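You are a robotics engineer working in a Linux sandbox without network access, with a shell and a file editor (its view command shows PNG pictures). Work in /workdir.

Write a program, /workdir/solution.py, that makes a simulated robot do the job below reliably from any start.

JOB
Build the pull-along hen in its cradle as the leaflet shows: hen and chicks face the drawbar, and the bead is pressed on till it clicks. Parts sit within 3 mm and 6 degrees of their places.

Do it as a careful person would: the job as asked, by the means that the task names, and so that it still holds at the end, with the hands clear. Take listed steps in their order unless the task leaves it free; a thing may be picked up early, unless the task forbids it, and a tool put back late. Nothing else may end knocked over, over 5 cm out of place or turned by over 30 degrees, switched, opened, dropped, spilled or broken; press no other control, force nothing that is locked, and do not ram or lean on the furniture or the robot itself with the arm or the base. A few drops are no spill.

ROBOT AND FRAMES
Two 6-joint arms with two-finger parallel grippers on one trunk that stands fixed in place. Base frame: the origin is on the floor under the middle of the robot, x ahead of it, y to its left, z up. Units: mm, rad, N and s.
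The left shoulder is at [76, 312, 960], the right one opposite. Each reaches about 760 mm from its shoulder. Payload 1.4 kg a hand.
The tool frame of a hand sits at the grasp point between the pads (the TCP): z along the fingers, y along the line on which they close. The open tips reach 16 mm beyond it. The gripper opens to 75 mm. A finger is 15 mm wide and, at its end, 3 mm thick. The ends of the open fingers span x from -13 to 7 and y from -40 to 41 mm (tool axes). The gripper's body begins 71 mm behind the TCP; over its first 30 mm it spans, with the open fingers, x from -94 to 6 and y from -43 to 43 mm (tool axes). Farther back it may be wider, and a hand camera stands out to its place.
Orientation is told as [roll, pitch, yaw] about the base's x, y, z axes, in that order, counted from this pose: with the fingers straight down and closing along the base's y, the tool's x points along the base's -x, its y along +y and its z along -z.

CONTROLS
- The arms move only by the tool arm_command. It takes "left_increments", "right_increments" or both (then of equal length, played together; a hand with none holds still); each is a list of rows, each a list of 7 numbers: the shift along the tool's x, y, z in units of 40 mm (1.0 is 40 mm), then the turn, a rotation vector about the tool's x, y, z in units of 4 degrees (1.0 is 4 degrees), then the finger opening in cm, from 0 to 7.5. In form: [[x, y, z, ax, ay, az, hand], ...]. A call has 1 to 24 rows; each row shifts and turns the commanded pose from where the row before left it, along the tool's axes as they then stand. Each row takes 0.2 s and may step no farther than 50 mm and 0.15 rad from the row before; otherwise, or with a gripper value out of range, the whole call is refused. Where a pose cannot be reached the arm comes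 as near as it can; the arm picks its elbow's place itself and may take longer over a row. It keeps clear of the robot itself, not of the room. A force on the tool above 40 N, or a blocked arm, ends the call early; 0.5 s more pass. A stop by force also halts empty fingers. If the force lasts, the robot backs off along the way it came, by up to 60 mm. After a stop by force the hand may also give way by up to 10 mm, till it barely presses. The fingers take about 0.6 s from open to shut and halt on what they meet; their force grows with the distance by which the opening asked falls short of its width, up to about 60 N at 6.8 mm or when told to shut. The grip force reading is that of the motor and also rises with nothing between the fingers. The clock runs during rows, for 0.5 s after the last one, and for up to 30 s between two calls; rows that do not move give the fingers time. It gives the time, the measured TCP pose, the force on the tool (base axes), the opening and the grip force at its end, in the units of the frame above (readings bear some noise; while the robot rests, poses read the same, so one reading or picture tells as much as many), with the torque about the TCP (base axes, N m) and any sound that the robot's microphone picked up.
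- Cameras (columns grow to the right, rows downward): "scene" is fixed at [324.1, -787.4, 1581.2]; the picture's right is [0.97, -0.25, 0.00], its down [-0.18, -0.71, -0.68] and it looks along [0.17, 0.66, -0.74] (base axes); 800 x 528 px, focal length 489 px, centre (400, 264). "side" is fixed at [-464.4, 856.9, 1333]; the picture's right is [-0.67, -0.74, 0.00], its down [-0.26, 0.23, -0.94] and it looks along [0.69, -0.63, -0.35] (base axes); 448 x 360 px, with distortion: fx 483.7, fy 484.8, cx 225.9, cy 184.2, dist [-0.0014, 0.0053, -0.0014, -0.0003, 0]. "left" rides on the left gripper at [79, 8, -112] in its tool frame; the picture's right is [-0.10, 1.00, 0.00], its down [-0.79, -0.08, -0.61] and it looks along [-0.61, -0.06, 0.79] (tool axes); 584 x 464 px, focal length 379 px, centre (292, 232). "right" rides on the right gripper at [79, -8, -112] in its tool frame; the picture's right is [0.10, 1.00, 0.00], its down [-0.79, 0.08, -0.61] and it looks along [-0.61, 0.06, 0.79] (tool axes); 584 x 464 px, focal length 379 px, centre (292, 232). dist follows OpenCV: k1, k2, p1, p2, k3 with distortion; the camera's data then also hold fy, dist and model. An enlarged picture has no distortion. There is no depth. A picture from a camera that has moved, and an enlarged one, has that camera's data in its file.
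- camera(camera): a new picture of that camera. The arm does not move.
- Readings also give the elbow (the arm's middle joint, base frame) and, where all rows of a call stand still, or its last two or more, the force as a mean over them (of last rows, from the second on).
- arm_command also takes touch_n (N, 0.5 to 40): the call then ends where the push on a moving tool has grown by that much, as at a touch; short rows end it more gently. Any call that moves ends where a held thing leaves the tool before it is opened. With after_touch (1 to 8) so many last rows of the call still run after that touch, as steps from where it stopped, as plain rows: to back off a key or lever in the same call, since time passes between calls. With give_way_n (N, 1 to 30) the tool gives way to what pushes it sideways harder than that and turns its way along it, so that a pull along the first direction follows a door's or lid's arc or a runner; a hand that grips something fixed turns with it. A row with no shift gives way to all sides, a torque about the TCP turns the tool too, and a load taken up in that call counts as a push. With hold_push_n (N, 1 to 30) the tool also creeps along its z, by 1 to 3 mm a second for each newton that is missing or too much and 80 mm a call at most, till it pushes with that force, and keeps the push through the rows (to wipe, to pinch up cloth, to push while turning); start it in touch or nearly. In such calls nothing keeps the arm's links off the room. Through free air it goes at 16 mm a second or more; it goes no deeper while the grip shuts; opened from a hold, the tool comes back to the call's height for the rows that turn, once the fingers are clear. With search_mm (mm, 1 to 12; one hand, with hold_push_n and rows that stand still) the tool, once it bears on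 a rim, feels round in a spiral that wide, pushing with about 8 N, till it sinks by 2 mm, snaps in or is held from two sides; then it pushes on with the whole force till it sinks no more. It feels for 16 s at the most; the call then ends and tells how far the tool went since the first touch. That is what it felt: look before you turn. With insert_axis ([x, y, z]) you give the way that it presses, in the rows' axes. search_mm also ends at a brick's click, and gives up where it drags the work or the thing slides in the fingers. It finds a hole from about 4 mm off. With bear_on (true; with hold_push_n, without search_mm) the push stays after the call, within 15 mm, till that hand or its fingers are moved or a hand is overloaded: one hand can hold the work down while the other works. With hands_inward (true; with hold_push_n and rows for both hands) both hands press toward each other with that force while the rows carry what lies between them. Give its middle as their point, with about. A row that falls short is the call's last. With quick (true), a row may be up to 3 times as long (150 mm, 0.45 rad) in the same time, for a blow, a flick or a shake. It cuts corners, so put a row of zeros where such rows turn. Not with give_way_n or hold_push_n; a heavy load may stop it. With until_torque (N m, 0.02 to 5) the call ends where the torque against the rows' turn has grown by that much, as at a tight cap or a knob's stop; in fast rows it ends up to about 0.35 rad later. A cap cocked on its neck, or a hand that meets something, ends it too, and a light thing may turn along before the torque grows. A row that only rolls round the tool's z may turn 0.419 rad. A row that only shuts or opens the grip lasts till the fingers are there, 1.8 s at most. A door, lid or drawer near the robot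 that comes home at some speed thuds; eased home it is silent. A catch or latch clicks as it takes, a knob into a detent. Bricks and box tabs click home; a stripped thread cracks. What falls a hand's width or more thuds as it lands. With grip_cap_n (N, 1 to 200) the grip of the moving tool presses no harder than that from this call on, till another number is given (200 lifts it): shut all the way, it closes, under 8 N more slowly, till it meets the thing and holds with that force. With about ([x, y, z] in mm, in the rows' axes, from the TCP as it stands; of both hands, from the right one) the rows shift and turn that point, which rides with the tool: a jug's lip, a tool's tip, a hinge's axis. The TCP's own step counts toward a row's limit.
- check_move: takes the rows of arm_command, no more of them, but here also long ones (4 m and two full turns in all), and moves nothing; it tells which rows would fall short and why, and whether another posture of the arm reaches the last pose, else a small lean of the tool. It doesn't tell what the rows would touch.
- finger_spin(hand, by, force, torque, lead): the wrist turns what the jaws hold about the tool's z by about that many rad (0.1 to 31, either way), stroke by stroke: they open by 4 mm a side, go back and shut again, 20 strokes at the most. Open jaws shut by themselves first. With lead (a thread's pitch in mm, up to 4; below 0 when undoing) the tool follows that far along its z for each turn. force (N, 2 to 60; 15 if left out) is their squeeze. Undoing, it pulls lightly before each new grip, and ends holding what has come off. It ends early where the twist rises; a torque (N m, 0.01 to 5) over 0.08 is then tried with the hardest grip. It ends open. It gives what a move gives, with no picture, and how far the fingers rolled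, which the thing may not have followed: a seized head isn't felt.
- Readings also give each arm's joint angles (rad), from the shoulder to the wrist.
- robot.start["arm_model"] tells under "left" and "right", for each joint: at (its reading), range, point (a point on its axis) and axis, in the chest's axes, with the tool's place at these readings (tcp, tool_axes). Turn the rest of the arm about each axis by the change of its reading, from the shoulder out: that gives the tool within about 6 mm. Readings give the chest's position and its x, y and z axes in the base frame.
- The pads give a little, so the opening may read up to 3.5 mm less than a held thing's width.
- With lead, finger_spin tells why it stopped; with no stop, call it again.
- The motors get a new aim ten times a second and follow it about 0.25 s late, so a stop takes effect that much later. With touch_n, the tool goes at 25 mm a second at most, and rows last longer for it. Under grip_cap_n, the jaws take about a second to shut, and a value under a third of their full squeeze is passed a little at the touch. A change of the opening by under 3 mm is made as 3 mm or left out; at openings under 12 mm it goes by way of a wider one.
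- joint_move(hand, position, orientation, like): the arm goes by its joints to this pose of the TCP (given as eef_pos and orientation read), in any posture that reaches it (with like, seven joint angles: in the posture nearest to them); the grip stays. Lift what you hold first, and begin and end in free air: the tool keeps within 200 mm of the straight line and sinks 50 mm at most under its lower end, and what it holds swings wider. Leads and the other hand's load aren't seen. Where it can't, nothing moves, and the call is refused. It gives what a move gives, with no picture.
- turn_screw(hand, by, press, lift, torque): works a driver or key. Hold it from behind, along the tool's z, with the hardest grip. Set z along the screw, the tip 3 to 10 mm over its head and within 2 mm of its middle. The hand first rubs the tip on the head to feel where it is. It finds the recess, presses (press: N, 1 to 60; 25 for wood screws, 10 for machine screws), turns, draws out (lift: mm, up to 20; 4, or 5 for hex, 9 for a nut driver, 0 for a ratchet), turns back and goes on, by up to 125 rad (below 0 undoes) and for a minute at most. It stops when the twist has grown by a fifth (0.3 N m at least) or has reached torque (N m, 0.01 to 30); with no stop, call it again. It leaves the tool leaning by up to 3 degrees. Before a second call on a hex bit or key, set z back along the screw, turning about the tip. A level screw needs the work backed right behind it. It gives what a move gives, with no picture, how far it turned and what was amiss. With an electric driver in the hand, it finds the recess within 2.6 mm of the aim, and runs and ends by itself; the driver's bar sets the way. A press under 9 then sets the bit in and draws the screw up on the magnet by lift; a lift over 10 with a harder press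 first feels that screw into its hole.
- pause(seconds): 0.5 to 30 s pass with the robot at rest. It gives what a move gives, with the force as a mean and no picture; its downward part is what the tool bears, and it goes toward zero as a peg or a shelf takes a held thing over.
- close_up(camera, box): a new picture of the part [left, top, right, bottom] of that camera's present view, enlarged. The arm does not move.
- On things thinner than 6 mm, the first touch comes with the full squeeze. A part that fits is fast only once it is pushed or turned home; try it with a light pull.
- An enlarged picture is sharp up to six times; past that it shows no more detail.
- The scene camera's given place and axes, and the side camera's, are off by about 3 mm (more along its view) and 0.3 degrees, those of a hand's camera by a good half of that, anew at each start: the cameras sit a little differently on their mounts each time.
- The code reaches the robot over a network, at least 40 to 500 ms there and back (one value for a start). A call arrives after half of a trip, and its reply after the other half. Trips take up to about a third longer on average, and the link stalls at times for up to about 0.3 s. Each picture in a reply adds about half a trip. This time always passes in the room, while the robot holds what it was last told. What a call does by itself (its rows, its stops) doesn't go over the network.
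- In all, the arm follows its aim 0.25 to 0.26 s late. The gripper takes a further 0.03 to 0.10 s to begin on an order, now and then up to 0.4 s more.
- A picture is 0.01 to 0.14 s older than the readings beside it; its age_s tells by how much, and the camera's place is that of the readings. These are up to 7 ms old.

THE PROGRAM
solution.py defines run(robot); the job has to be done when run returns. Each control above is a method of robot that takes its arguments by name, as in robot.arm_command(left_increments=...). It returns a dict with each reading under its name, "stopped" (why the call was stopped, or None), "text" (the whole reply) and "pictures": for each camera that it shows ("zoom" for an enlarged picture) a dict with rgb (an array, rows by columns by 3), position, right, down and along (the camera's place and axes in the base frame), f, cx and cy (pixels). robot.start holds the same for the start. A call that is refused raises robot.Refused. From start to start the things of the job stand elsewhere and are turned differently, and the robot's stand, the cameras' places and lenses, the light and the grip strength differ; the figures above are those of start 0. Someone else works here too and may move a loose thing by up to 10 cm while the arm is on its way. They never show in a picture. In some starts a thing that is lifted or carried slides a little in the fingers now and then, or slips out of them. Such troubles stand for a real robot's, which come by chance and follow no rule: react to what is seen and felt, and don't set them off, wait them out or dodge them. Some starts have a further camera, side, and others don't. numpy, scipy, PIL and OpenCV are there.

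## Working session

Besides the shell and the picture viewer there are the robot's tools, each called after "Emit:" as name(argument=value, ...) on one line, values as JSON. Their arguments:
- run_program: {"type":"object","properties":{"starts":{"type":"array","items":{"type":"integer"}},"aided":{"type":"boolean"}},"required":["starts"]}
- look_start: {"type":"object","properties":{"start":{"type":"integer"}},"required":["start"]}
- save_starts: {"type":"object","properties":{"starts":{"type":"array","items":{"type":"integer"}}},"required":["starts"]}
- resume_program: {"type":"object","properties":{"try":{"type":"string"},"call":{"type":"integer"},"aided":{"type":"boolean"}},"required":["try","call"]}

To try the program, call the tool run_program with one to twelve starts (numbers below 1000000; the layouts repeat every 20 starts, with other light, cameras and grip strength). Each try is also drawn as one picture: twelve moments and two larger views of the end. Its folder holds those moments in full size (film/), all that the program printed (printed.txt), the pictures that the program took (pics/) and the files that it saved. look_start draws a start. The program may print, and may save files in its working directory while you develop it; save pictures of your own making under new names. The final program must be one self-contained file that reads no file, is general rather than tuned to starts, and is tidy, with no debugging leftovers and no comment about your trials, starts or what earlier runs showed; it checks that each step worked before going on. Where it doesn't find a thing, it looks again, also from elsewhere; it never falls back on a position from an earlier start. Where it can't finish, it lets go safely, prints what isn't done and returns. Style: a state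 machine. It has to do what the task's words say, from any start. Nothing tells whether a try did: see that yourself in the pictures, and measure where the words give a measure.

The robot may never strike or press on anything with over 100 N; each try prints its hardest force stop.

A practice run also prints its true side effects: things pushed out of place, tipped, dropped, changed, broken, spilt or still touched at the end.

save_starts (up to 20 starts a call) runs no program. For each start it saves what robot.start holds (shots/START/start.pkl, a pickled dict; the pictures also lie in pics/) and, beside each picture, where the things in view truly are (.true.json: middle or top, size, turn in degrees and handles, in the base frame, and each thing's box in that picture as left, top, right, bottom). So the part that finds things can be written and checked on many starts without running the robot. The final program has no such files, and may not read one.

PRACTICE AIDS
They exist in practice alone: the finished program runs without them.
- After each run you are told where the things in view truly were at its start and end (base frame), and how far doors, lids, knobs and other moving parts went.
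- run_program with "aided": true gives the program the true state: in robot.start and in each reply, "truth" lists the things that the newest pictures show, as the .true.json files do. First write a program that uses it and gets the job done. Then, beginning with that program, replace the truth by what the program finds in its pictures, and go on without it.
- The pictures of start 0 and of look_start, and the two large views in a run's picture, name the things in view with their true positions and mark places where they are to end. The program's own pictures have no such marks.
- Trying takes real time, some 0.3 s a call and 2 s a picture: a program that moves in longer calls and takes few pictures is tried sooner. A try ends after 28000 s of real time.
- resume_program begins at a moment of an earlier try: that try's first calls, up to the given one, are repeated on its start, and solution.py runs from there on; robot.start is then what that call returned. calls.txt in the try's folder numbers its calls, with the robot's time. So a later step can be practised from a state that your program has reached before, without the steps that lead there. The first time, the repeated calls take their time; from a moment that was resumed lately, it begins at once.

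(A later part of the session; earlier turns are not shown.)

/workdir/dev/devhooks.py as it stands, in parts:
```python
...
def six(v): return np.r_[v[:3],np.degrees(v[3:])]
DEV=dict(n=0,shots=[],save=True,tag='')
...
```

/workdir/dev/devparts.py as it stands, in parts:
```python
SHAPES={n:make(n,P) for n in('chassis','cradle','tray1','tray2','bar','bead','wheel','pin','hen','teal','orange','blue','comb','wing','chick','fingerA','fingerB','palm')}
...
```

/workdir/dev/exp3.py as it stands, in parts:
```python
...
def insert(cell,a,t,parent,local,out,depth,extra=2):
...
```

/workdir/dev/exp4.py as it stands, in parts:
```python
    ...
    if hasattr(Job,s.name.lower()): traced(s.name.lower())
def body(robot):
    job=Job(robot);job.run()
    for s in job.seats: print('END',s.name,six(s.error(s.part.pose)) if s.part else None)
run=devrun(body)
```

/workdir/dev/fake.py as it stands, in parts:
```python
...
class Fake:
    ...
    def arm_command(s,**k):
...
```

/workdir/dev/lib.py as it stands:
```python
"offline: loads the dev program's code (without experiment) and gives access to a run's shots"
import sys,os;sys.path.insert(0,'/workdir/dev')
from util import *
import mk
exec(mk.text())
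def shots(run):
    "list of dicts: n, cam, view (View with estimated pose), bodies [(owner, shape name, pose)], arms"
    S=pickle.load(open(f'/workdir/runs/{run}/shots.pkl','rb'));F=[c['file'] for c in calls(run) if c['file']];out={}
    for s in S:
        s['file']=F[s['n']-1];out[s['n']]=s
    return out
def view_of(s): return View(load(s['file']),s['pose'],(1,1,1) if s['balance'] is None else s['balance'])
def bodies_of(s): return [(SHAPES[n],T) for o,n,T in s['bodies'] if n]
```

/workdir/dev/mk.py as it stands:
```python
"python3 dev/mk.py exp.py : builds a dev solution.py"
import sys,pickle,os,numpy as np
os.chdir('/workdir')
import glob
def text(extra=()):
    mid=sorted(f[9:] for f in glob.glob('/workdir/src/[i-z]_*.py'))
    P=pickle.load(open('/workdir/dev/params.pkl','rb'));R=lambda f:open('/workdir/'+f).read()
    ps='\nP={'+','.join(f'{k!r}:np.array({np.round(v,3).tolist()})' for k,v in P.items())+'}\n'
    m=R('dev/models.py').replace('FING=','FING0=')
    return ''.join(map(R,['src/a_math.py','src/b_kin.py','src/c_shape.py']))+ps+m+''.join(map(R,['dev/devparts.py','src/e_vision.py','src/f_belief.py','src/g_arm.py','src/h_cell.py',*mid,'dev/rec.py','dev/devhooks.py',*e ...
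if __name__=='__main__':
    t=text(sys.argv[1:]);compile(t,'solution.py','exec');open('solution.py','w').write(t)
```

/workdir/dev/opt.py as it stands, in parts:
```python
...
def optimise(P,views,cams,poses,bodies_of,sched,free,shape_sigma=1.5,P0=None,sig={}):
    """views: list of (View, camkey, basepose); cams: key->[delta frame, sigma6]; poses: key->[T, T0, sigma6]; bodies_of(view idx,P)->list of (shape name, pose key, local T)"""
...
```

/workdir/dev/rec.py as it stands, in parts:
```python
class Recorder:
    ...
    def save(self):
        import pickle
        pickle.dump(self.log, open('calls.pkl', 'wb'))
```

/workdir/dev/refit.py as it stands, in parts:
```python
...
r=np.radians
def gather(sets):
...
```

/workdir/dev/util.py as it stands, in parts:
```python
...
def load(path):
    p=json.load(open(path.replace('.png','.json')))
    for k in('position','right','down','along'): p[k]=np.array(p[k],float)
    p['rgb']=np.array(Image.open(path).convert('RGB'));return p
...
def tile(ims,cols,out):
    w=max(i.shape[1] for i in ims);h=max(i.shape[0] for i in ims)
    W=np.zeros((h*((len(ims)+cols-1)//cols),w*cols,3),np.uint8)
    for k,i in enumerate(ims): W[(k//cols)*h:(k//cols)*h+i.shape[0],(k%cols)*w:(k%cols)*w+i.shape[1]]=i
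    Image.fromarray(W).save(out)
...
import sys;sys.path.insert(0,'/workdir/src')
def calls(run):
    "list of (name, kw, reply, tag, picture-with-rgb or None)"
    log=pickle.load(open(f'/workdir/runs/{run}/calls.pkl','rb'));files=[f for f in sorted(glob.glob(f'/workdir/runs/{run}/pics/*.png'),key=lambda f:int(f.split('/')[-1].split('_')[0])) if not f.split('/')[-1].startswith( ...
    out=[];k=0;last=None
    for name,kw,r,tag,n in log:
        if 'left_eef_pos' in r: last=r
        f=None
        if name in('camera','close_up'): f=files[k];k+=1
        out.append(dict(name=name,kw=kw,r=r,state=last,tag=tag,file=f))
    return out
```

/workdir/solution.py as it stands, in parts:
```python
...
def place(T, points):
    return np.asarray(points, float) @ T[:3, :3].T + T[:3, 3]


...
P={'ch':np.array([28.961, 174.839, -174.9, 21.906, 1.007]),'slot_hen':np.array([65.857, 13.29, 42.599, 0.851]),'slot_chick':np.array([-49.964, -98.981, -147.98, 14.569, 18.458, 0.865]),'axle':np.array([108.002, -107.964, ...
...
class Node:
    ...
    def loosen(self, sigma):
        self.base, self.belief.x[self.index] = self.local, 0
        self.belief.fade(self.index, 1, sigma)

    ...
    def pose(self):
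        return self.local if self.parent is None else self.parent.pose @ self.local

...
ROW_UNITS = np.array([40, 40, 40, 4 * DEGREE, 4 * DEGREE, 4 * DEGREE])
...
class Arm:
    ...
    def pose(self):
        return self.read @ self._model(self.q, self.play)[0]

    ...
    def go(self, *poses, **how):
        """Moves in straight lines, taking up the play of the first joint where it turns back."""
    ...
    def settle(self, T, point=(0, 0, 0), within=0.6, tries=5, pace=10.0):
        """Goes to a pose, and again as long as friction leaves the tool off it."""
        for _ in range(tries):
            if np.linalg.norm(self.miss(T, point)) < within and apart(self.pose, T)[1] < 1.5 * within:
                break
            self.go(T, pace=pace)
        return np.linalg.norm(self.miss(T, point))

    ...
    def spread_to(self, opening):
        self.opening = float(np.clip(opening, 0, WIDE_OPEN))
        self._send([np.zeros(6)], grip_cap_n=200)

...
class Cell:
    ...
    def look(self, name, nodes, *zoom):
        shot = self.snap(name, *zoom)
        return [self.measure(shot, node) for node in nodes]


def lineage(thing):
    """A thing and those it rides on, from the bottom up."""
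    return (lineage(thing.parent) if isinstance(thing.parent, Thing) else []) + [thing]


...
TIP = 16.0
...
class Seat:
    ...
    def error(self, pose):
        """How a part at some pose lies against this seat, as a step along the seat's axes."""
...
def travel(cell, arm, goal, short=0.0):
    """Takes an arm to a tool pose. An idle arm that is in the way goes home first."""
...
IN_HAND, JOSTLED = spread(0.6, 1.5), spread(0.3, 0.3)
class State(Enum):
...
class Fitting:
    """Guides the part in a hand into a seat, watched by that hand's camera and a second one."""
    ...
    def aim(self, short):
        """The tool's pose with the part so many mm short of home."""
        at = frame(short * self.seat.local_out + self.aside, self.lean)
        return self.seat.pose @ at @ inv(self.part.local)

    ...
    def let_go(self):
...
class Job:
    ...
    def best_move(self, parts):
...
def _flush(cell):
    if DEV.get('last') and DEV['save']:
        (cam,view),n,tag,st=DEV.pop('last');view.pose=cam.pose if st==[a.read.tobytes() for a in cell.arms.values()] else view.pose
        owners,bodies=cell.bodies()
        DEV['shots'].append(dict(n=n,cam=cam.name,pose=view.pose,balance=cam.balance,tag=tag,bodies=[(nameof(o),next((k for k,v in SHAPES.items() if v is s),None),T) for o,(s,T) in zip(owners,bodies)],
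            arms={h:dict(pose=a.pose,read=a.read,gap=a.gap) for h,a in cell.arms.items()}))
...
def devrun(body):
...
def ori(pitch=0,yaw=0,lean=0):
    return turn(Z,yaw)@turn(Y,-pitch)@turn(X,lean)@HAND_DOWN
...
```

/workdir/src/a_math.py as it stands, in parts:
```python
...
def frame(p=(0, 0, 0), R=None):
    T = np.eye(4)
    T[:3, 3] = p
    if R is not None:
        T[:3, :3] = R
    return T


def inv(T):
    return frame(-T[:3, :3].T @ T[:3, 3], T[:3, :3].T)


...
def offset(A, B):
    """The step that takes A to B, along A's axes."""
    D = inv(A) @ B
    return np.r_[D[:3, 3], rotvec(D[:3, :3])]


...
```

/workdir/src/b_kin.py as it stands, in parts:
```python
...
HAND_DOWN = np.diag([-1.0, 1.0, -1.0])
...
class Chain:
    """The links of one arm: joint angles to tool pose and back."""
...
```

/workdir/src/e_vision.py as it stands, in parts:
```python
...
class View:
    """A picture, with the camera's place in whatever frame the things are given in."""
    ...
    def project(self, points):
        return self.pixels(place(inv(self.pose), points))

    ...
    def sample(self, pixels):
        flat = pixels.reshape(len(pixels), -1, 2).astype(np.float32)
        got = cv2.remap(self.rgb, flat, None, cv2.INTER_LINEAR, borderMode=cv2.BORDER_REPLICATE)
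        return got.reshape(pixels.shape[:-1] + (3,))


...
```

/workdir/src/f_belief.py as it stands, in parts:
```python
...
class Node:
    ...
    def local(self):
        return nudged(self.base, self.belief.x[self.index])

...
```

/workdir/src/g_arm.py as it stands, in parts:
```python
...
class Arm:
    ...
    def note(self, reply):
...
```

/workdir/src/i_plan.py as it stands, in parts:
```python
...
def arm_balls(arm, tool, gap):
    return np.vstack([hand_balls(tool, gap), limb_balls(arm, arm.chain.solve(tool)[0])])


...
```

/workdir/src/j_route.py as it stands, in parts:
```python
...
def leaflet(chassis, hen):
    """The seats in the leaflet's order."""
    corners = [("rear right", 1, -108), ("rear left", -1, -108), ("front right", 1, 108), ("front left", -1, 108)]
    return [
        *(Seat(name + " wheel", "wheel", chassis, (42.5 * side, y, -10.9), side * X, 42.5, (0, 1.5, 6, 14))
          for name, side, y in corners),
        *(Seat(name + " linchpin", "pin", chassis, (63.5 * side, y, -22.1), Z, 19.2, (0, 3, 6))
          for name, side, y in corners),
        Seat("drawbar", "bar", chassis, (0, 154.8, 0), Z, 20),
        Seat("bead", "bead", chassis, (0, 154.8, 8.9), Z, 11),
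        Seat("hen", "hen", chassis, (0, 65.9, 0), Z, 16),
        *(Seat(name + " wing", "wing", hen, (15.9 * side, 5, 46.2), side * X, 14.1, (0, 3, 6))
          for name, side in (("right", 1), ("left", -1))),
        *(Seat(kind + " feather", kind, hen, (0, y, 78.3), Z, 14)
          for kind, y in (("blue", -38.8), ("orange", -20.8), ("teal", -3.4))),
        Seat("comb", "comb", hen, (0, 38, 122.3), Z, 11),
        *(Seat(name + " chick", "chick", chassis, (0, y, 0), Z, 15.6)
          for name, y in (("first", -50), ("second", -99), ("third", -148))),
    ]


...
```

View /tmp/a.png

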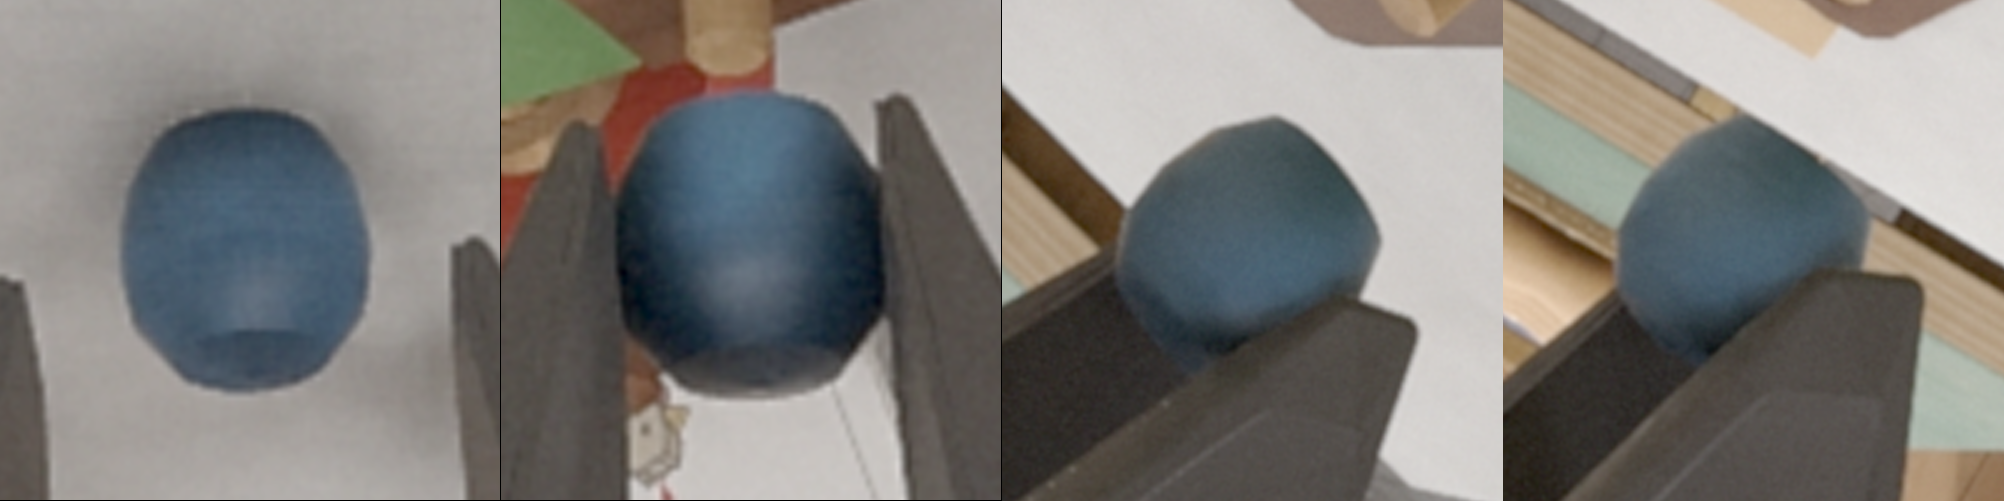

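```bash
cd /workdir/dev && python3 - <<'E'
from refit import *
P['bead']=np.array([(8,0),(10.2,4),(11,9.5),(10,15),(7,20.)])
views,cams,poses,meta=gather([('011_start2',[227,228,229,230,231,232,233,234,235,236,237])])
# only bead, keep it free
for i,B in enumerate(meta):
    n=views[i][1][1]
    for j,(s,k,T) in enumerate(B):
        if s=='bead':
            key=('bead',n);T0=poses[k][0];poses[key]=[T0,T0,[4,4,1e-2,1e-4,1e-4,1e-4] if n<=230 else [4,4,4,r(3),r(3),1e-4]];B[j]=(s,key,frame())
    meta[i]=[b for b in B if b[0] in('bead','fingerA','fingerB')]
for k in cams: cams[k][1]=[.01]*3+[1e-5]*3
sig=np.ones((5,2))*1.5;sig[0,1]=1e-3
optimise(P,views,cams,poses,lambda i,P:meta[i],[(20,2,4),(14,1.5,3),(8,1.2,2),(4,1,1),(3,1,.8),(3,1,.8)],['bead'],sig={'bead':sig})
print(P['bead'])
for k in poses:
    if k[0]=='bead': print(k,six(offset(poses[k][1],poses[k][0])))
save(P)
E
cat >> devhooks.py <<'E'
class _CP(pickle.Pickler):
    def persistent_id(self,o):
        if isinstance(o,Recorder): return 'robot'
        if isinstance(o,Shape): return 'shape:'+next(k for k,v in SHAPES.items() if v is o)
        if isinstance(o,type) and globals().get(o.__name__) is o: return 'class:'+o.__name__
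        if isinstance(o,View): return 'view:'+repr((o.f,o.centre.tolist(),o.width,o.height))
def checkpoint(job,name):
    robot=job.cell.robot;n=DEV.get('base',0)+len(robot.log)-1
    os.makedirs('ck',exist_ok=True);_CP(open(f'ck/{n}.pkl','wb')).dump(job);print('CHECKPOINT',n,name)
def restore(robot,run,n):
    class U(pickle.Unpickler):
        def persistent_load(self,p):
            if p=='robot': return robot
            k,v=p.split(':',1)
            if k=='view':
                f,c,w,h=eval(v);return View(dict(rgb=np.zeros((h,w,3)),f=f,cx=c[0]+.5,cy=c[1]+.5),np.eye(4))
            return SHAPES[v] if k=='shape' else globals()[v]
    job=U(open(f'/workdir/runs/{run}/ck/{n}.pkl','rb')).load();DEV['base']=n
    for a in job.cell.arms.values():
        if 'left_eef_pos' in robot.start: a.note(robot.start)
    return job
E
```

```text
20 4 bead:0.53
14 3 bead:0.67
8 2 bead:0.68
4 1 bead:0.72
3 0.8 bead:0.70
3 0.8 bead:0.72
[[ 7.57  0.  ]
 [10.14  4.04]
 [11.18  9.62]
 [10.55 15.44]
 [ 6.89 20.84]]
('bead', 227) [ 1.58 -0.45  0.    0.   -0.    0.  ]
('bead', 228) [-0.55  0.28 -0.    0.    0.    0.  ]
('bead', 229) [ 6.   -1.05  0.    0.    0.    0.  ]
('bead', 230) [ 6.14 -1.27  0.    0.    0.    0.  ]
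('bead', 231) [ 3.18 -1.16  2.98 -0.17  0.57  0.  ]
('bead', 232) [ 2.94 -1.21  3.12  0.04  0.43 -0.  ]
('bead', 233) [-1.1  -0.01  0.95 -0.   -0.11 -0.  ]
('bead', 234) [ 2.71 -1.08  3.28 -0.01  0.42 -0.  ]
('bead', 235) [0.38 0.01 0.94 0.21 0.09 0.  ]
('bead', 236) [ 2.52 -1.04  3.43  0.09  0.32 -0.  ]
('bead', 237) [ 0.48 -0.05 -0.16  0.08  0.05 -0.  ]
```

```bash
cd /workdir && cat > dev/xlib.py <<'E'
def raw(a,rows,say=True,**kw):
    if 'cell' in DEV: _flush(DEV['cell'])
    rows=[[*(np.asarray(s)/ROW_UNITS),a.opening/10] for s in rows];p0=a.pose;t0=a.robot.log[-1][2].get('t',0)
    try: r=a.robot.arm_command(**{a.side+'_increments':rows},**kw)
    except a.robot.Refused as e: print('  REFUSED',e);return None
    a.note(r);a.other.note(r);a.aim=None
    if say:
        extra=[l for l in r['text'].split('\n') if not l.startswith(('left_','right_','chest','t:'))]
        print('  RAW',a.side,{k:(np.round(v,2).tolist()) for k,v in kw.items()},'dt %.1f'%(r['t']-t0),'moved',a.pose[:3,3]-p0[:3,3],'F',np.array(r[a.side+'_ft_force']),'stopped',r['stopped'],extra)
    return r
STILLROW=[np.zeros(6)]
def down_axis(a,d=-Z): return (a.pose[:3,:3].T@d).tolist()
def bring(job,name):
    job.seat=next(s for s in job.seats if s.name==name)
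    job.part,job.move=job.best_move([t for t in job.cell.things if t.kind==job.seat.kind and (t.seat is None or t.seat.name=='tray')])
    st=State.FETCH
    while st is not State.FIT: st=getattr(job,st.name.lower())()
    return Fitting(job.cell,job.part,job.move)
def see(f,cams=None,window=40):
    f.part.loosen(IN_HAND/2) if isinstance(f.part.parent,Arm) else None
    lineage(f.seat.host)[0].loosen(JOSTLED)
    for c in cams or(f.arm.side,f.arm.other.side,'scene'): f.cell.look(c,lineage(f.seat.host)+[f.part],f.mouth,window)
    print('  ERR',six(f.seat.error(f.part.pose)),'chassis',six(offset(frame([550.2,-100.1,796.7]),f.cell.chassis.pose)))
def tip_pose(p,R): return frame(np.array(p)-R@[0,0,TIP],R)
E
cat > dev/exp6.py <<'E'
def body(robot):
    job=Job(robot);job.survey();cell=job.cell;checkpoint(job,'surveyed')
    f=bring(job,'front left linchpin');a,b=f.arm,f.arm.other;job.fitting=f
    travel(cell,a,f.aim(f.seat.depth+8))
    b.spread_to(0)
    spot=lambda h:tip_pose(place(cell.chassis.pose,[12,25,h]),ori(22,25))
    travel(cell,b,spot(20));b.go(spot(1.5),pace=6);see(f)
    checkpoint(job,'hover')
    raw(b,STILLROW*10,hold_push_n=25,bear_on=True,insert_axis=down_axis(b)) or raw(b,STILLROW*10,hold_push_n=25,bear_on=True)
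    see(f)
    f.aside=np.array([1.,1.,0]);a.settle(f.aim(f.seat.depth+2),place(f.part.local,f.tip),within=.8,tries=3);see(f)
    checkpoint(job,'held')
    raw(a,STILLROW*3,hold_push_n=15,search_mm=3,insert_axis=down_axis(a));see(f)
    raw(a,STILLROW*3,hold_push_n=15,search_mm=3,insert_axis=down_axis(a));see(f)
    f.let_go();see(f)
    b.go(spot(20),pace=6);see(f)
run=devrun(body)
E
sed -i 's/^run=devrun(body)$//' dev/exp4.py && cp dev/exp4.py dev/base.py && python3 - <<'E'
t=open('/workdir/dev/base.py').read();t=t[:t.index('def body(robot)')];open('/workdir/dev/base.py','w').write(t)
E
echo 'run=devrun(body)' >> dev/exp4.py; grep -n TRAYS dev/mk.py | cut -c1-50; tail -3 dev/mk.py | cut -c200-; python3 dev/mk.py dev/base.py dev/xlib.py dev/exp6.py; grep -c TRAYS solution.py; cat dev/fake.py | cut -c1-200 | head -8
```

```text
10:    return ''.join(map(R,['src/a_math.py','src/
,'dev/devhooks.py',*extra]))+'\nTRAYS='+repr(pickle.load(open('/workdir/dev/trays.pkl','rb')))+'\n'


2
"offline dry run: perfect robot, no pictures"
from lib import *
exec(open('/workdir/dev/'+sys.argv[1]).read())
class Fake:
    class Refused(Exception): pass
    def __init__(s,st):
        s.start=pickle.load(open(f'/workdir/shots/{st}/start.pkl','rb'));s.start['truth']=json.load(open(f'/workdir/shots/{st}/pics/000_scene.true.json'))['things']
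        s.r={k:v for k,v in s.start.items() if k!='pictures'};s.r['stopped']=None;s.r['text']='';s.rows=0
```

Emit:
run_program(starts=[3], aided=true)

```text
start 3: the program ran to its end; ended at 52 s after 34 calls; force stops 0; side effects: toy pin0 is still touched; picture: runs/013_start3/film.png
truly, at the start (base frame, mm): red wheel middle [578.0, 312.0, 773.0], turned -109.0 degrees; walnut linchpin middle [515.0, 360.0, 763.0], turned -109.0 degrees; red wheel middle [547.0, 224.0, 773.0], turned -109.0 degrees; walnut linchpin middle [499.0, 315.0, 763.0], turned -109.0 degrees; red wheel middle [644.0, 290.0, 773.0], turned -109.0 degrees; walnut linchpin middle [484.0, 270.0, 763.0], turned -109.0 degrees; red wheel middle [613.0, 201.0, 773.0], turned -109.0 degrees; walnut linchpin middle [468.0, 224.0, 763.0], turned -109.0 degrees; walnut drawbar middle [371.0, 292.0, 745.0], turned -59.0 degrees; wooden hen middle [683.0, -490.0, 816.0], turned -105.0 degrees; walnut wing middle [539.0, -449.0, 764.0], turned -105.0 degrees; walnut wing middle [520.0, -523.0, 764.0], turned -105.0 degrees; red comb middle [555.0, -385.0, 768.0], turned -105.0 degrees; teal tail feather middle [629.0, -399.0, 786.0], turned -105.0 degrees; orange tail feather middle [611.0, -469.0, 784.0], turned -105.0 degrees; blue tail feather middle [592.0, -541.0, 776.0], turned -105.0 degrees
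truly, at the end (base frame, mm): red wheel middle [578.0, 312.0, 773.0], turned -109.0 degrees; walnut linchpin middle [486.0, 10.0, 824.0], turned -114.0 degrees; red wheel middle [547.0, 224.0, 773.0], turned -109.0 degrees; walnut linchpin middle [499.0, 315.0, 763.0], turned -109.0 degrees; red wheel middle [644.0, 290.0, 773.0], turned -109.0 degrees; walnut linchpin middle [484.0, 270.0, 763.0], turned -109.0 degrees; red wheel middle [613.0, 201.0, 773.0], turned -109.0 degrees; walnut linchpin middle [468.0, 224.0, 763.0], turned -109.0 degrees; walnut drawbar middle [371.0, 292.0, 745.0], turned -59.0 degrees; wooden hen middle [683.0, -490.0, 816.0], turned -105.0 degrees; walnut wing middle [539.0, -449.0, 764.0], turned -105.0 degrees; walnut wing middle [520.0, -523.0, 764.0], turned -105.0 degrees; red comb middle [555.0, -385.0, 768.0], turned -105.0 degrees; teal tail feather middle [629.0, -399.0, 786.0], turned -105.0 degrees; orange tail feather middle [611.0, -469.0, 784.0], turned -105.0 degrees; blue tail feather middle [592.0, -541.0, 776.0], turned -105.0 degrees
nc(a, 'round', decimals=decimals, out=out)
    return _wrapit(obj, method, *args, **kwds)
    result = getattr(arr, method)(*args, **kwds)
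numpy._core._exceptions._UFuncOutputCastingError: Cannot cast ufunc 'multiply' output from dtype('float64') to dtype('bool') with casting rule 'same_kind'
```

```bash
cd /workdir && ls runs/013_start3 runs/013_start3/ck; grep -E 'CHECKP|ERR' runs/013_start3/log.txt; sed -i "s/{k:(np.round(v,2).tolist()) for k,v in kw.items()}/{k:v for k,v in kw.items() if k!='insert_axis'}/" dev/xlib.py; tail -3 runs/013_start3/calls.txt
```

```text
runs/013_start3:
calls.pkl
calls.txt
ck
film
film.png
log.txt
pics
printed.txt
shots.pkl
solution.py

runs/013_start3/ck:
12.pkl
33.pkl
CHECKPOINT 12 surveyed
  ERR [ 1.22  1.94 30.64 -0.03  0.54  0.  ] chassis [-0.23 -0.18  0.1   0.04  0.1   0.04]
CHECKPOINT 33 hover
32 50.8 s close_up
33 51.1 s close_up
34 52.1 s arm_command
```

```bash
cd /workdir && cat > dev/exp6.py <<'E'
def body(robot):
    job=restore(robot,'013_start3',33);cell=job.cell;f=job.fitting;a,b=f.arm,f.arm.other
    spot=lambda h:tip_pose(place(cell.chassis.pose,[12,25,h]),ori(22,25))
    raw(b,STILLROW*10,hold_push_n=25,bear_on=True,insert_axis=down_axis(b)) or raw(b,STILLROW*10,hold_push_n=25,bear_on=True)
    see(f)
    f.aside=np.array([1.,1.,0]);a.settle(f.aim(f.seat.depth+2),place(f.part.local,f.tip),within=.8,tries=3);see(f)
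    checkpoint(job,'held')
    raw(a,STILLROW*3,hold_push_n=15,search_mm=3,insert_axis=down_axis(a));see(f)
    raw(a,STILLROW*3,hold_push_n=15,search_mm=3,insert_axis=down_axis(a));see(f)
    f.let_go();see(f)
    b.go(spot(20),pace=6);see(f)
run=devrun(body)
E
cat > dev/b <<'E'
#!/bin/sh
cd /workdir && python3 dev/mk.py dev/base.py dev/xlib.py dev/$1.py
E
chmod +x dev/b; dev/b exp6
```

```text
(no output)
```

Emit:
resume_program(try="013_start3", call=33)

```text
start 3: the program ran to its end; ended at 88 s after 27 calls; force stops 0; side effects: none; picture: runs/014_start3/film.png
truly, at the start (base frame, mm): red wheel middle [578.0, 312.0, 773.0], turned -109.0 degrees; walnut linchpin middle [515.0, 360.0, 763.0], turned -109.0 degrees; red wheel middle [547.0, 224.0, 773.0], turned -109.0 degrees; walnut linchpin middle [499.0, 315.0, 763.0], turned -109.0 degrees; red wheel middle [644.0, 290.0, 773.0], turned -109.0 degrees; walnut linchpin middle [484.0, 270.0, 763.0], turned -109.0 degrees; red wheel middle [613.0, 201.0, 773.0], turned -109.0 degrees; walnut linchpin middle [468.0, 224.0, 763.0], turned -109.0 degrees; walnut drawbar middle [371.0, 292.0, 745.0], turned -59.0 degrees; wooden hen middle [683.0, -490.0, 816.0], turned -105.0 degrees; walnut wing middle [539.0, -449.0, 764.0], turned -105.0 degrees; walnut wing middle [520.0, -523.0, 764.0], turned -105.0 degrees; red comb middle [555.0, -385.0, 768.0], turned -105.0 degrees; teal tail feather middle [629.0, -399.0, 786.0], turned -105.0 degrees; orange tail feather middle [611.0, -469.0, 784.0], turned -105.0 degrees; blue tail feather middle [592.0, -541.0, 776.0], turned -105.0 degrees
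truly, at the end (base frame, mm): red wheel middle [578.0, 312.0, 773.0], turned -109.0 degrees; walnut linchpin middle [490.0, 8.0, 801.0], turned -113.0 degrees; red wheel middle [547.0, 224.0, 773.0], turned -109.0 degrees; walnut linchpin middle [499.0, 315.0, 763.0], turned -109.0 degrees; red wheel middle [644.0, 290.0, 773.0], turned -109.0 degrees; walnut linchpin middle [484.0, 270.0, 763.0], turned -109.0 degrees; red wheel middle [613.0, 201.0, 773.0], turned -109.0 degrees; walnut linchpin middle [468.0, 224.0, 763.0], turned -109.0 degrees; walnut drawbar middle [371.0, 292.0, 745.0], turned -59.0 degrees; wooden hen middle [683.0, -490.0, 816.0], turned -105.0 degrees; walnut wing middle [539.0, -449.0, 764.0], turned -105.0 degrees; walnut wing middle [520.0, -523.0, 764.0], turned -105.0 degrees; red comb middle [555.0, -385.0, 768.0], turned -105.0 degrees; teal tail feather middle [629.0, -399.0, 786.0], turned -105.0 degrees; orange tail feather middle [611.0, -469.0, 784.0], turned -105.0 degrees; blue tail feather middle [592.0, -541.0, 776.0], turned -105.0 degrees
```

```bash
cd /workdir && grep -v '^    #' runs/014_start3/log.txt | cut -c1-420; ls runs/014_start3/pics | head -30 | tr '\n' ' '
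```

```text
  RAW right {'hold_push_n': 25, 'bear_on': True} dt 0.9 moved [0. 0. 0.] F [-4.4 -1.7 -0.4] stopped None ["right hand out of reach, approached as far as the arm can: row 1 (row 1: the arm would meet the robot's body; short by 0.0 mm and 0.0 rad)", "right joints allow a turn about the tool's z of: [2.094, 0.0]"]
  ERR [ 0.47  1.87 31.22 -0.12  0.07  0.  ] chassis [-0.46 -0.15  0.39  0.05  0.2   0.03]
  ERR [ 1.27  1.75 20.23 -0.04 -0.22  0.  ] chassis [-0.51 -0.13  0.25  0.03  0.21  0.02]
CHECKPOINT 43 held
  RAW left {'hold_push_n': 15, 'search_mm': 3} dt 62.7 moved [ -0.2  -0.8 -15.4] F [-3.9  2.9  3.3] stopped stopped in row 3 (left hand): it sank and bears again, or is held from two sides; the commanded pose is now the measured one ["left joints allow a turn about the tool's z of: [0.0, -1.396]", 'the left tool went since the first touch: [0.3, -0.6, -4.2]', 'stopped in row 3 (left hand): it sank and bears again, or
  ERR [ 1.19  0.61 11.65 -0.02  8.68  0.  ] chassis [-2.83 -0.59  3.64 -0.09 -8.89  0.  ]
  RAW left {'hold_push_n': 15, 'search_mm': 3} dt 81.0 moved [-0.22  1.31 -3.78] F [ 2.6 -1.5 11. ] stopped None ["left hand out of reach, approached as far as the arm can: row 3 (row 3: the arm would meet the robot's body; short by 0.0 mm and 0.0 rad)", "left joints allow a turn about the tool's z of: [0.0, -1.396]", 'the left tool went since the first touch: [-0.5, 0.2, -1.9]']
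  ERR [ 0.94 -0.02  9.33  0.19  7.26  0.  ] chassis [-3.15 -0.14  4.55 -0.63 -9.47 -0.27]
  ERR [0. 0. 0. 0. 0. 0.] chassis [-0.39 -0.32  0.09 -0.05  0.16 -0.16]
    SAID right hand out of reach, approached as far as the arm can: row 3 (row 3: the arm would meet the other arm; short by 5.0 mm and 0.0 rad)
  ERR [ 2.   -0.39  9.14  0.28  6.23  0.  ] chassis [-0.67 -0.28  0.51  0.12  0.15 -0.12]
041_zoom.json 041_zoom.png 044_zoom.json 044_zoom.png 045_zoom.json 045_zoom.png 046_zoom.json 046_zoom.png 051_zoom.json 051_zoom.png 052_zoom.json 052_zoom.png 053_zoom.json 053_zoom.png 056_zoom.json 056_zoom.png 057_zoom.json 057_zoom.png 058_zoom.json 058_zoom.png 061_zoom.json 061_zoom.png 062_zoom.json 062_zoom.png 063_zoom.json 063_zoom.png 066_zoom.json 066_zoom.png 067_zoom.json 067_zoom.png 
```

```bash
cd /workdir/dev && python3 - <<'E'
from lib import *
import glob
F=sorted(glob.glob('/workdir/runs/014_start3/pics/*.png'));print([f.split('/')[-1] for f in F])
ims=[cv2.resize(np.array(Image.open(f).convert('RGB')),(584,464)) for f in F[-18:]]
tile([ims[i] for i in(3,4,5,15,16,17)],3,'/tmp/a.png')
E
```

```text
['041_zoom.png', '044_zoom.png', '045_zoom.png', '046_zoom.png', '051_zoom.png', '052_zoom.png', '053_zoom.png', '056_zoom.png', '057_zoom.png', '058_zoom.png', '061_zoom.png', '062_zoom.png', '063_zoom.png', '066_zoom.png', '067_zoom.png', '068_zoom.png', '071_zoom.png', '072_zoom.png', '073_zoom.png']
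```

View /tmp/a.png

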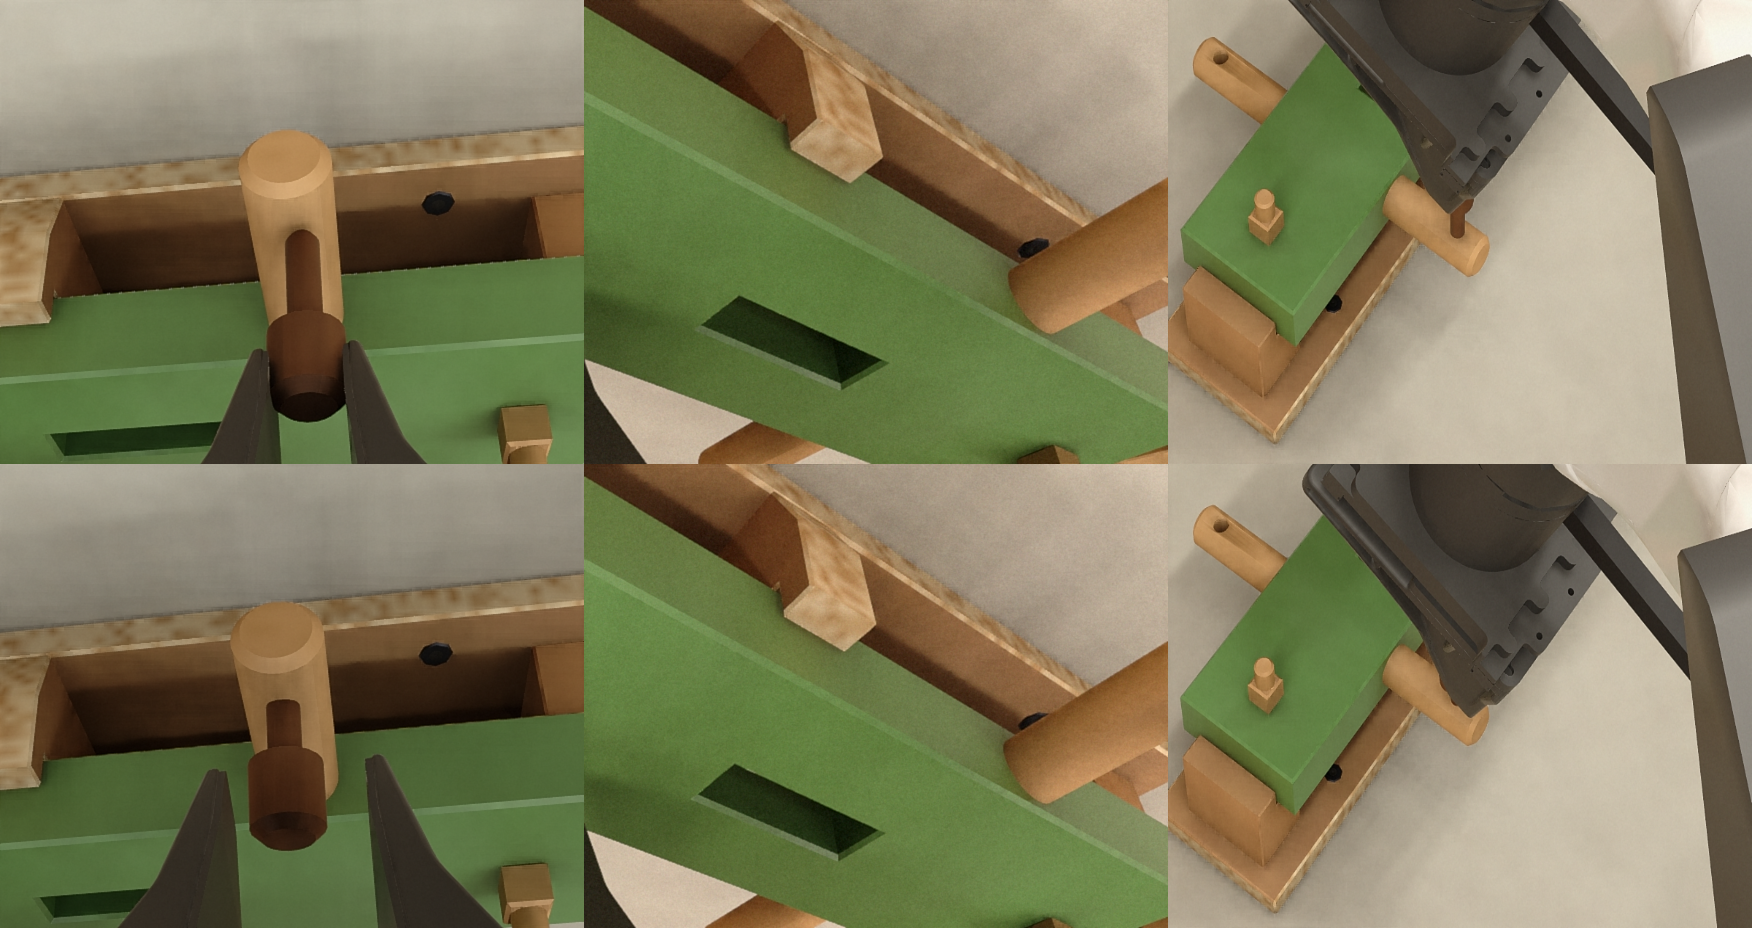

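```bash
cd /workdir/dev && python3 - <<'E'
from lib import *
import glob
ch={h:Chain(h,[60,300*(1 if h=='left' else -1),960]) for h in('left','right')}
class A: pass
def balls(r,h):
    R=Rotation.from_euler('xyz',r[h+'_orientation']).as_matrix()@HAND_DOWN;T=frame(r[h+'_eef_pos'],R);a=A();a.chain=ch[h]
    return arm_balls(a,T,r[h+'_finger_gap']),T
def near(r):
    (L,TL),(R,TR)=balls(r,'left'),balls(r,'right');d=cdist(L[:,:3],R[:,:3])-L[:,3:]-R[:,3];i,j=np.unravel_index(d.argmin(),d.shape)
    return f'{d.min():.0f} L{place(inv(TL),L[i,:3]).round()} r{L[i,3]:.0f} R{place(inv(TR),R[j,:3]).round()} r{R[j,3]:.0f}'
for run in('014_start3','011_start2','011_start0'):
    log=pickle.load(open(f'/workdir/runs/{run}/calls.pkl','rb'));lo=[]
    for i,(n,kw,r,tag,_) in enumerate(log):
        if n=='arm_command':
            if 'meet' in r['text']: print(run,i,[l[-110:] for l in r['text'].split('\n') if 'meet' in l][0],near(r))
            else: s=near(r);lo.append((float(s.split()[0]),i,s))
    print(run,'closest without complaint',sorted(lo)[:40:5])
E
```

```text
014_start3 1 roached as far as the arm can: row 1 (row 1: the arm would meet the robot's body; short by 0.0 mm and 0.0 rad) 25 L[-85. -34. -80.] r11 R[ -44.   -0. -125.] r42
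014_start3 15 roached as far as the arm can: row 3 (row 3: the arm would meet the robot's body; short by 0.0 mm and 0.0 rad) 20 L[-85. -34. -80.] r11 R[-44.  29. -90.] r16
014_start3 24 approached as far as the arm can: row 3 (row 3: the arm would meet the other arm; short by 5.0 mm and 0.0 rad) 25 L[-85. -34. -80.] r11 R[ -44.    0. -125.] r42
014_start3 closest without complaint [(19.0, 11, '19 L[-85. -34. -80.] r11 R[-44.  29. -90.] r16'), (29.0, 20, '29 L[-85. -34. -80.] r11 R[ -44.    0. -125.] r42')]
011_start2 closest without complaint [(-13.0, 922, '-13 L[-69. -47. -48.] r10 R[ -4. -34. -80.] r11'), (-5.0, 874, '-5 L[-85.  17. -80.] r11 R[  80.    8. -112.] r17'), (-4.0, 877, '-4 L[-85.  17. -80.] r11 R[  80.    8. -112.] r17'), (-3.0, 897, '-3 L[-15.   8.   1.] r3 R[-7. 21. 11.] r2'), (2.0, 868, '2 L[-82. -25. -60.] r12 R[  80.   -8. -112.] r17'), (15.0, 888, '15 L[-15.   8.   1.] r3 R[-4. 24. 15.] r2'), (25.0, 229, '25 L[-69. -42. -60.] r12 R[-69.  51. -48.] r10'), (28.0, 758, '28 L[-85. -34. -80.] r11 R[-69. -50. -48.] r10')]
011_start0 closest without complaint [(-3.0, 1292, '-3 L[ -4. -23.  15.] r2 R[ 4.  8. -6.] r3'), (-2.0, 1295, '-2 L[ -4. -23.  15.] r2 R[ 4.  8. -6.] r3'), (-2.0, 1316, '-2 L[ -4. -20.  15.] r2 R[ 4.  8. -2.] r3'), (-1.0, 1294, '-1 L[  5. -23.  15.] r2 R[ 4. -8. -2.] r3'), (-1.0, 1351, '-1 L[ -5. -24.  13.] r2 R[ 4.  8. -6.] r3'), (1.0, 1291, '1 L[ -4. -23.  15.] r2 R[ 4.  8. -6.] r3'), (5.0, 1390, '5 L[-27.  34. -13.] r4 R[-27.  14. -13.] r4'), (11.0, 1311, '11 L[ -4. -24.  15.] r2 R[ 4.  9. -9.] r4')]
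```

```bash
cd /workdir && python3 - <<'E'
t=open('dev/xlib.py').read()
t=t.replace("t0=a.robot.log[-1][2].get('t',0)","t0=next((c[2]['t'] for c in a.robot.log[::-1] if 't' in c[2]),0)").replace("if not l.startswith(('left_','right_','chest','t:'))]","if not l.startswith(('left_','right_','chest','t:','stopped')) and 'allow a turn' not in l]")
open('dev/xlib.py','w').write(t)
E
cat > dev/exp6.py <<'E'
def body(robot):
    job=restore(robot,'013_start3',33);cell=job.cell;f=job.fitting;a,b=f.arm,f.arm.other
    spot=lambda h,y=-120:tip_pose(place(cell.chassis.pose,[10,y,h]),ori(18,10))
    b.go(spot(5,-30),spot(15,-60),spot(15),pace=15);b.go(spot(1.5),pace=6)
    raw(b,STILLROW*10,hold_push_n=25,bear_on=True,insert_axis=down_axis(b)) or raw(b,STILLROW*10,hold_push_n=25,bear_on=True)
    see(f,('left','scene'))
    f.aside=np.array([0.,0.,0]);a.settle(f.aim(f.seat.depth+2),place(f.part.local,f.tip),within=.8,tries=3);see(f,('left','scene'))
    checkpoint(job,'held')
    raw(a,STILLROW*3,hold_push_n=8,search_mm=3,insert_axis=down_axis(a));see(f,('left','scene'))
    raw(a,STILLROW*3,hold_push_n=15,search_mm=3,insert_axis=down_axis(a));see(f,('left','scene'))
    raw(a,STILLROW*10,hold_push_n=15,insert_axis=down_axis(a));see(f,('left','scene'))
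    f.let_go();see(f,('left','scene'))
    b.go(spot(20),pace=6);see(f,('left','scene'))
run=devrun(body)
E
dev/b exp6
```

```text
(no output)
```

Emit:
resume_program(try="013_start3", call=33)

```text
start 3: the program ran to its end; ended at 109 s after 26 calls; force stops 0; side effects: none; picture: runs/015_start3/film.png
truly, at the start (base frame, mm): red wheel middle [578.0, 312.0, 773.0], turned -109.0 degrees; walnut linchpin middle [515.0, 360.0, 763.0], turned -109.0 degrees; red wheel middle [547.0, 224.0, 773.0], turned -109.0 degrees; walnut linchpin middle [499.0, 315.0, 763.0], turned -109.0 degrees; red wheel middle [644.0, 290.0, 773.0], turned -109.0 degrees; walnut linchpin middle [484.0, 270.0, 763.0], turned -109.0 degrees; red wheel middle [613.0, 201.0, 773.0], turned -109.0 degrees; walnut linchpin middle [468.0, 224.0, 763.0], turned -109.0 degrees; walnut drawbar middle [371.0, 292.0, 745.0], turned -59.0 degrees; wooden hen middle [683.0, -490.0, 816.0], turned -105.0 degrees; walnut wing middle [539.0, -449.0, 764.0], turned -105.0 degrees; walnut wing middle [520.0, -523.0, 764.0], turned -105.0 degrees; red comb middle [555.0, -385.0, 768.0], turned -105.0 degrees; teal tail feather middle [629.0, -399.0, 786.0], turned -105.0 degrees; orange tail feather middle [611.0, -469.0, 784.0], turned -105.0 degrees; blue tail feather middle [592.0, -541.0, 776.0], turned -105.0 degrees
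truly, at the end (base frame, mm): red wheel middle [578.0, 312.0, 773.0], turned -109.0 degrees; walnut linchpin middle [488.0, 8.0, 798.0], turned -113.0 degrees; red wheel middle [547.0, 224.0, 773.0], turned -109.0 degrees; walnut linchpin middle [499.0, 315.0, 763.0], turned -109.0 degrees; red wheel middle [644.0, 290.0, 773.0], turned -109.0 degrees; walnut linchpin middle [484.0, 270.0, 763.0], turned -109.0 degrees; red wheel middle [613.0, 201.0, 773.0], turned -109.0 degrees; walnut linchpin middle [468.0, 224.0, 763.0], turned -109.0 degrees; walnut drawbar middle [371.0, 292.0, 745.0], turned -59.0 degrees; wooden hen middle [683.0, -490.0, 816.0], turned -105.0 degrees; walnut wing middle [539.0, -449.0, 764.0], turned -105.0 degrees; walnut wing middle [520.0, -523.0, 764.0], turned -105.0 degrees; red comb middle [555.0, -385.0, 768.0], turned -105.0 degrees; teal tail feather middle [629.0, -399.0, 786.0], turned -105.0 degrees; orange tail feather middle [611.0, -469.0, 784.0], turned -105.0 degrees; blue tail feather middle [592.0, -541.0, 776.0], turned -105.0 degrees
```

```bash
cd /workdir && grep -v '^    #' runs/015_start3/log.txt | cut -c1-420
```

```text
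  RAW right {'hold_push_n': 25, 'bear_on': True} dt 2.7 moved [-0.88 -0.27 -5.92] F [-3.7 -0.7 25.7] stopped None []
  ERR [-0.14  1.98 31.7  -0.18  0.    0.  ] chassis [-0.07 -0.32  0.1   0.03  0.18  0.  ]
  ERR [ 0.76 -0.06 21.07  0.1  -0.13  0.  ] chassis [-0.13 -0.42 -0.07  0.01  0.17 -0.02]
CHECKPOINT 43 held
  RAW left {'hold_push_n': 8, 'search_mm': 3} dt 18.1 moved [  1.23   0.25 -12.02] F [-6.2  4.5  9.1] stopped None ['the left tool went since the first touch: [0.6, -0.1, -4.6]']
  ERR [ 2.71 -0.09 10.22  0.02  0.25  0.  ] chassis [-0.04 -0.43 -0.51 -0.03  0.19  0.16]
  RAW left {'hold_push_n': 15, 'search_mm': 3} dt 17.4 moved [-0.1   2.03 -2.  ] F [ 2.3 -3.1 11. ] stopped None ['the left tool went since the first touch: [-0.7, 0.0, -2.1]']
  ERR [ 3.41  0.02  8.29 -0.22 -0.27  0.  ] chassis [-0.09 -0.17 -0.2  -0.09  0.27  0.23]
  RAW left {'hold_push_n': 15} dt 3.1 moved [-0.28  0.18 -4.3 ] F [-1.7  1.  14.9] stopped None []
  ERR [ 3.38 -0.19  5.22 -0.44 -0.09  0.  ] chassis [ 0.08 -0.4  -0.73 -0.13  0.24  0.3 ]
  ERR [ 2.53 -0.4   6.11 -0.93  0.08  0.  ] chassis [-0.01 -0.35  0.15  0.11  0.1   0.41]
  ERR [ 2.5  -0.35  6.08 -0.91  0.08  0.  ] chassis [-0.19 -0.12  0.42  0.09  0.03  0.4 ]
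```

```bash
cd /workdir/dev && python3 - <<'E'
import re
t=open('util.py').read();print(t[t.index('def calls'):][:520])
E
python3 - <<'E'
import sys;sys.path.insert(0,'/workdir/dev')
from lib import *
import glob
S=pickle.load(open('/workdir/runs/015_start3/shots.pkl','rb'));F=sorted(glob.glob('/workdir/runs/015_start3/pics/*.png'));print(len(S),len(F),[f[-12:] for f in F[:3]])
F=F[-len(S):];ims=[]
for k in(1,len(S)-1):
    s=S[k];s['file']=F[k];v=view_of(s);C=[T for o,n,T in s['bodies'] if n=='chassis'][0]
    for sx in(1,-1):
        xs=np.arange(45,80,1/14)*sx;ys=np.arange(120,96,-1/14);Xg,Yg=np.meshgrid(xs,ys)
        Zg=-10.9+np.sqrt(np.maximum(64-(Yg-108)**2,0));uv=v.project(place(C,np.stack([Xg,Yg,Zg],-1)));im=np.clip(v.sample(uv),0,255).astype(np.uint8).copy()
        for x in range(50,80,5): u=int((x-45)*14);cv2.line(im,(u,0),(u,30),(0,255,255),1);cv2.line(im,(u,150),(u,186),(0,255,255),1);cv2.putText(im,str(x*sx),(u+2,14),0,.4,(255,255,0),1)
        ims.append(im)
tile(ims,4,'/tmp/a.png')
E
```

```text
def calls(run):
    "list of (name, kw, reply, tag, picture-with-rgb or None)"
    log=pickle.load(open(f'/workdir/runs/{run}/calls.pkl','rb'));files=[f for f in sorted(glob.glob(f'/workdir/runs/{run}/pics/*.png'),key=lambda f:int(f.split('/')[-1].split('_')[0])) if not f.split('/')[-1].startswith('000')]
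    out=[];k=0;last=None
    for name,kw,r,tag,n in log:
        if 'left_eef_pos' in r: last=r
        f=None
        if name in('camera','close_up'): f=files[k];k+=1
        out.append(dict(name=name,kw=kw,r=r,s
14 15 ['042_zoom.png', '047_zoom.png', '048_zoom.png']
```

View /tmp/a.png

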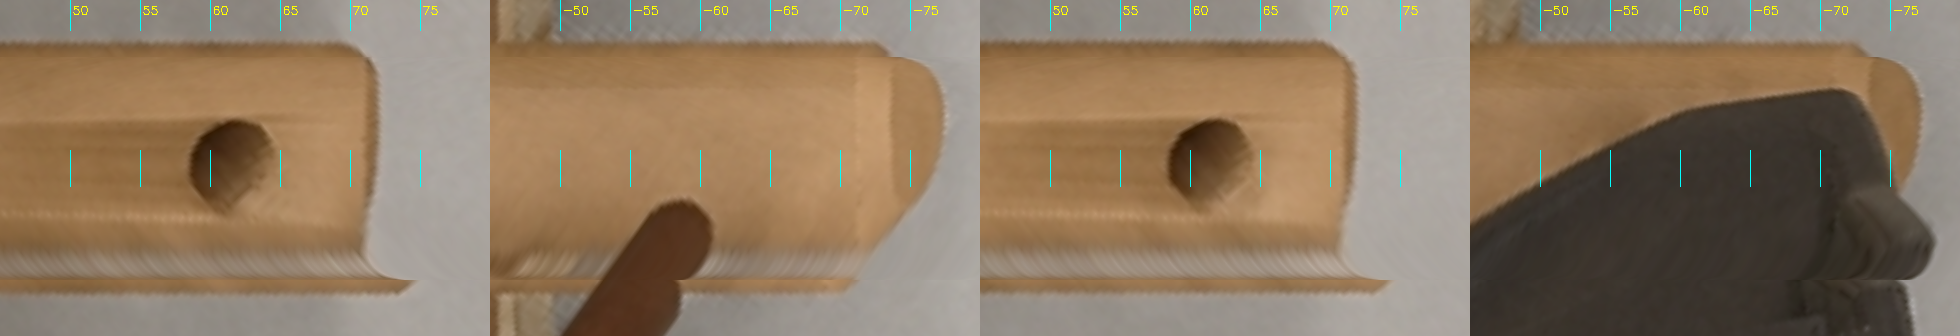

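```bash
cd /workdir && python3 - <<'E'
import re
t=open('dev/util.py').read()
t=t.replace("    out=[];k=0;last=None\n","    out=[];k=len(files)-sum(l[0] in('camera','close_up') for l in log);last=None\n")
open('dev/util.py','w').write(t)
E
sed -i 's/63\.5 \* side/61.2 * side/' src/j_route.py
cat > dev/exp6.py <<'E'
def body(robot):
    job=restore(robot,'015_start3',43);cell=job.cell;f=job.fitting;a,b=f.arm,f.arm.other
    spot=lambda h,y=-120:tip_pose(place(cell.chassis.pose,[10,y,h]),ori(18,10))
    f.seat.local[0,3]=-61.2
    a.settle(f.aim(f.seat.depth+2),place(f.part.local,f.tip),within=.6,tries=3);see(f,('left','scene'))
    for n in(3,5,8,12,16,20,25):
        raw(a,STILLROW*10,hold_push_n=n,insert_axis=down_axis(a));see(f,('left',))
        if f.short<.7: break
    f.let_go();see(f,('left','scene'))
    b.go(spot(20),pace=6);see(f,('left','scene'))
run=devrun(body)
E
dev/b exp6
```

```text
(no output)
```

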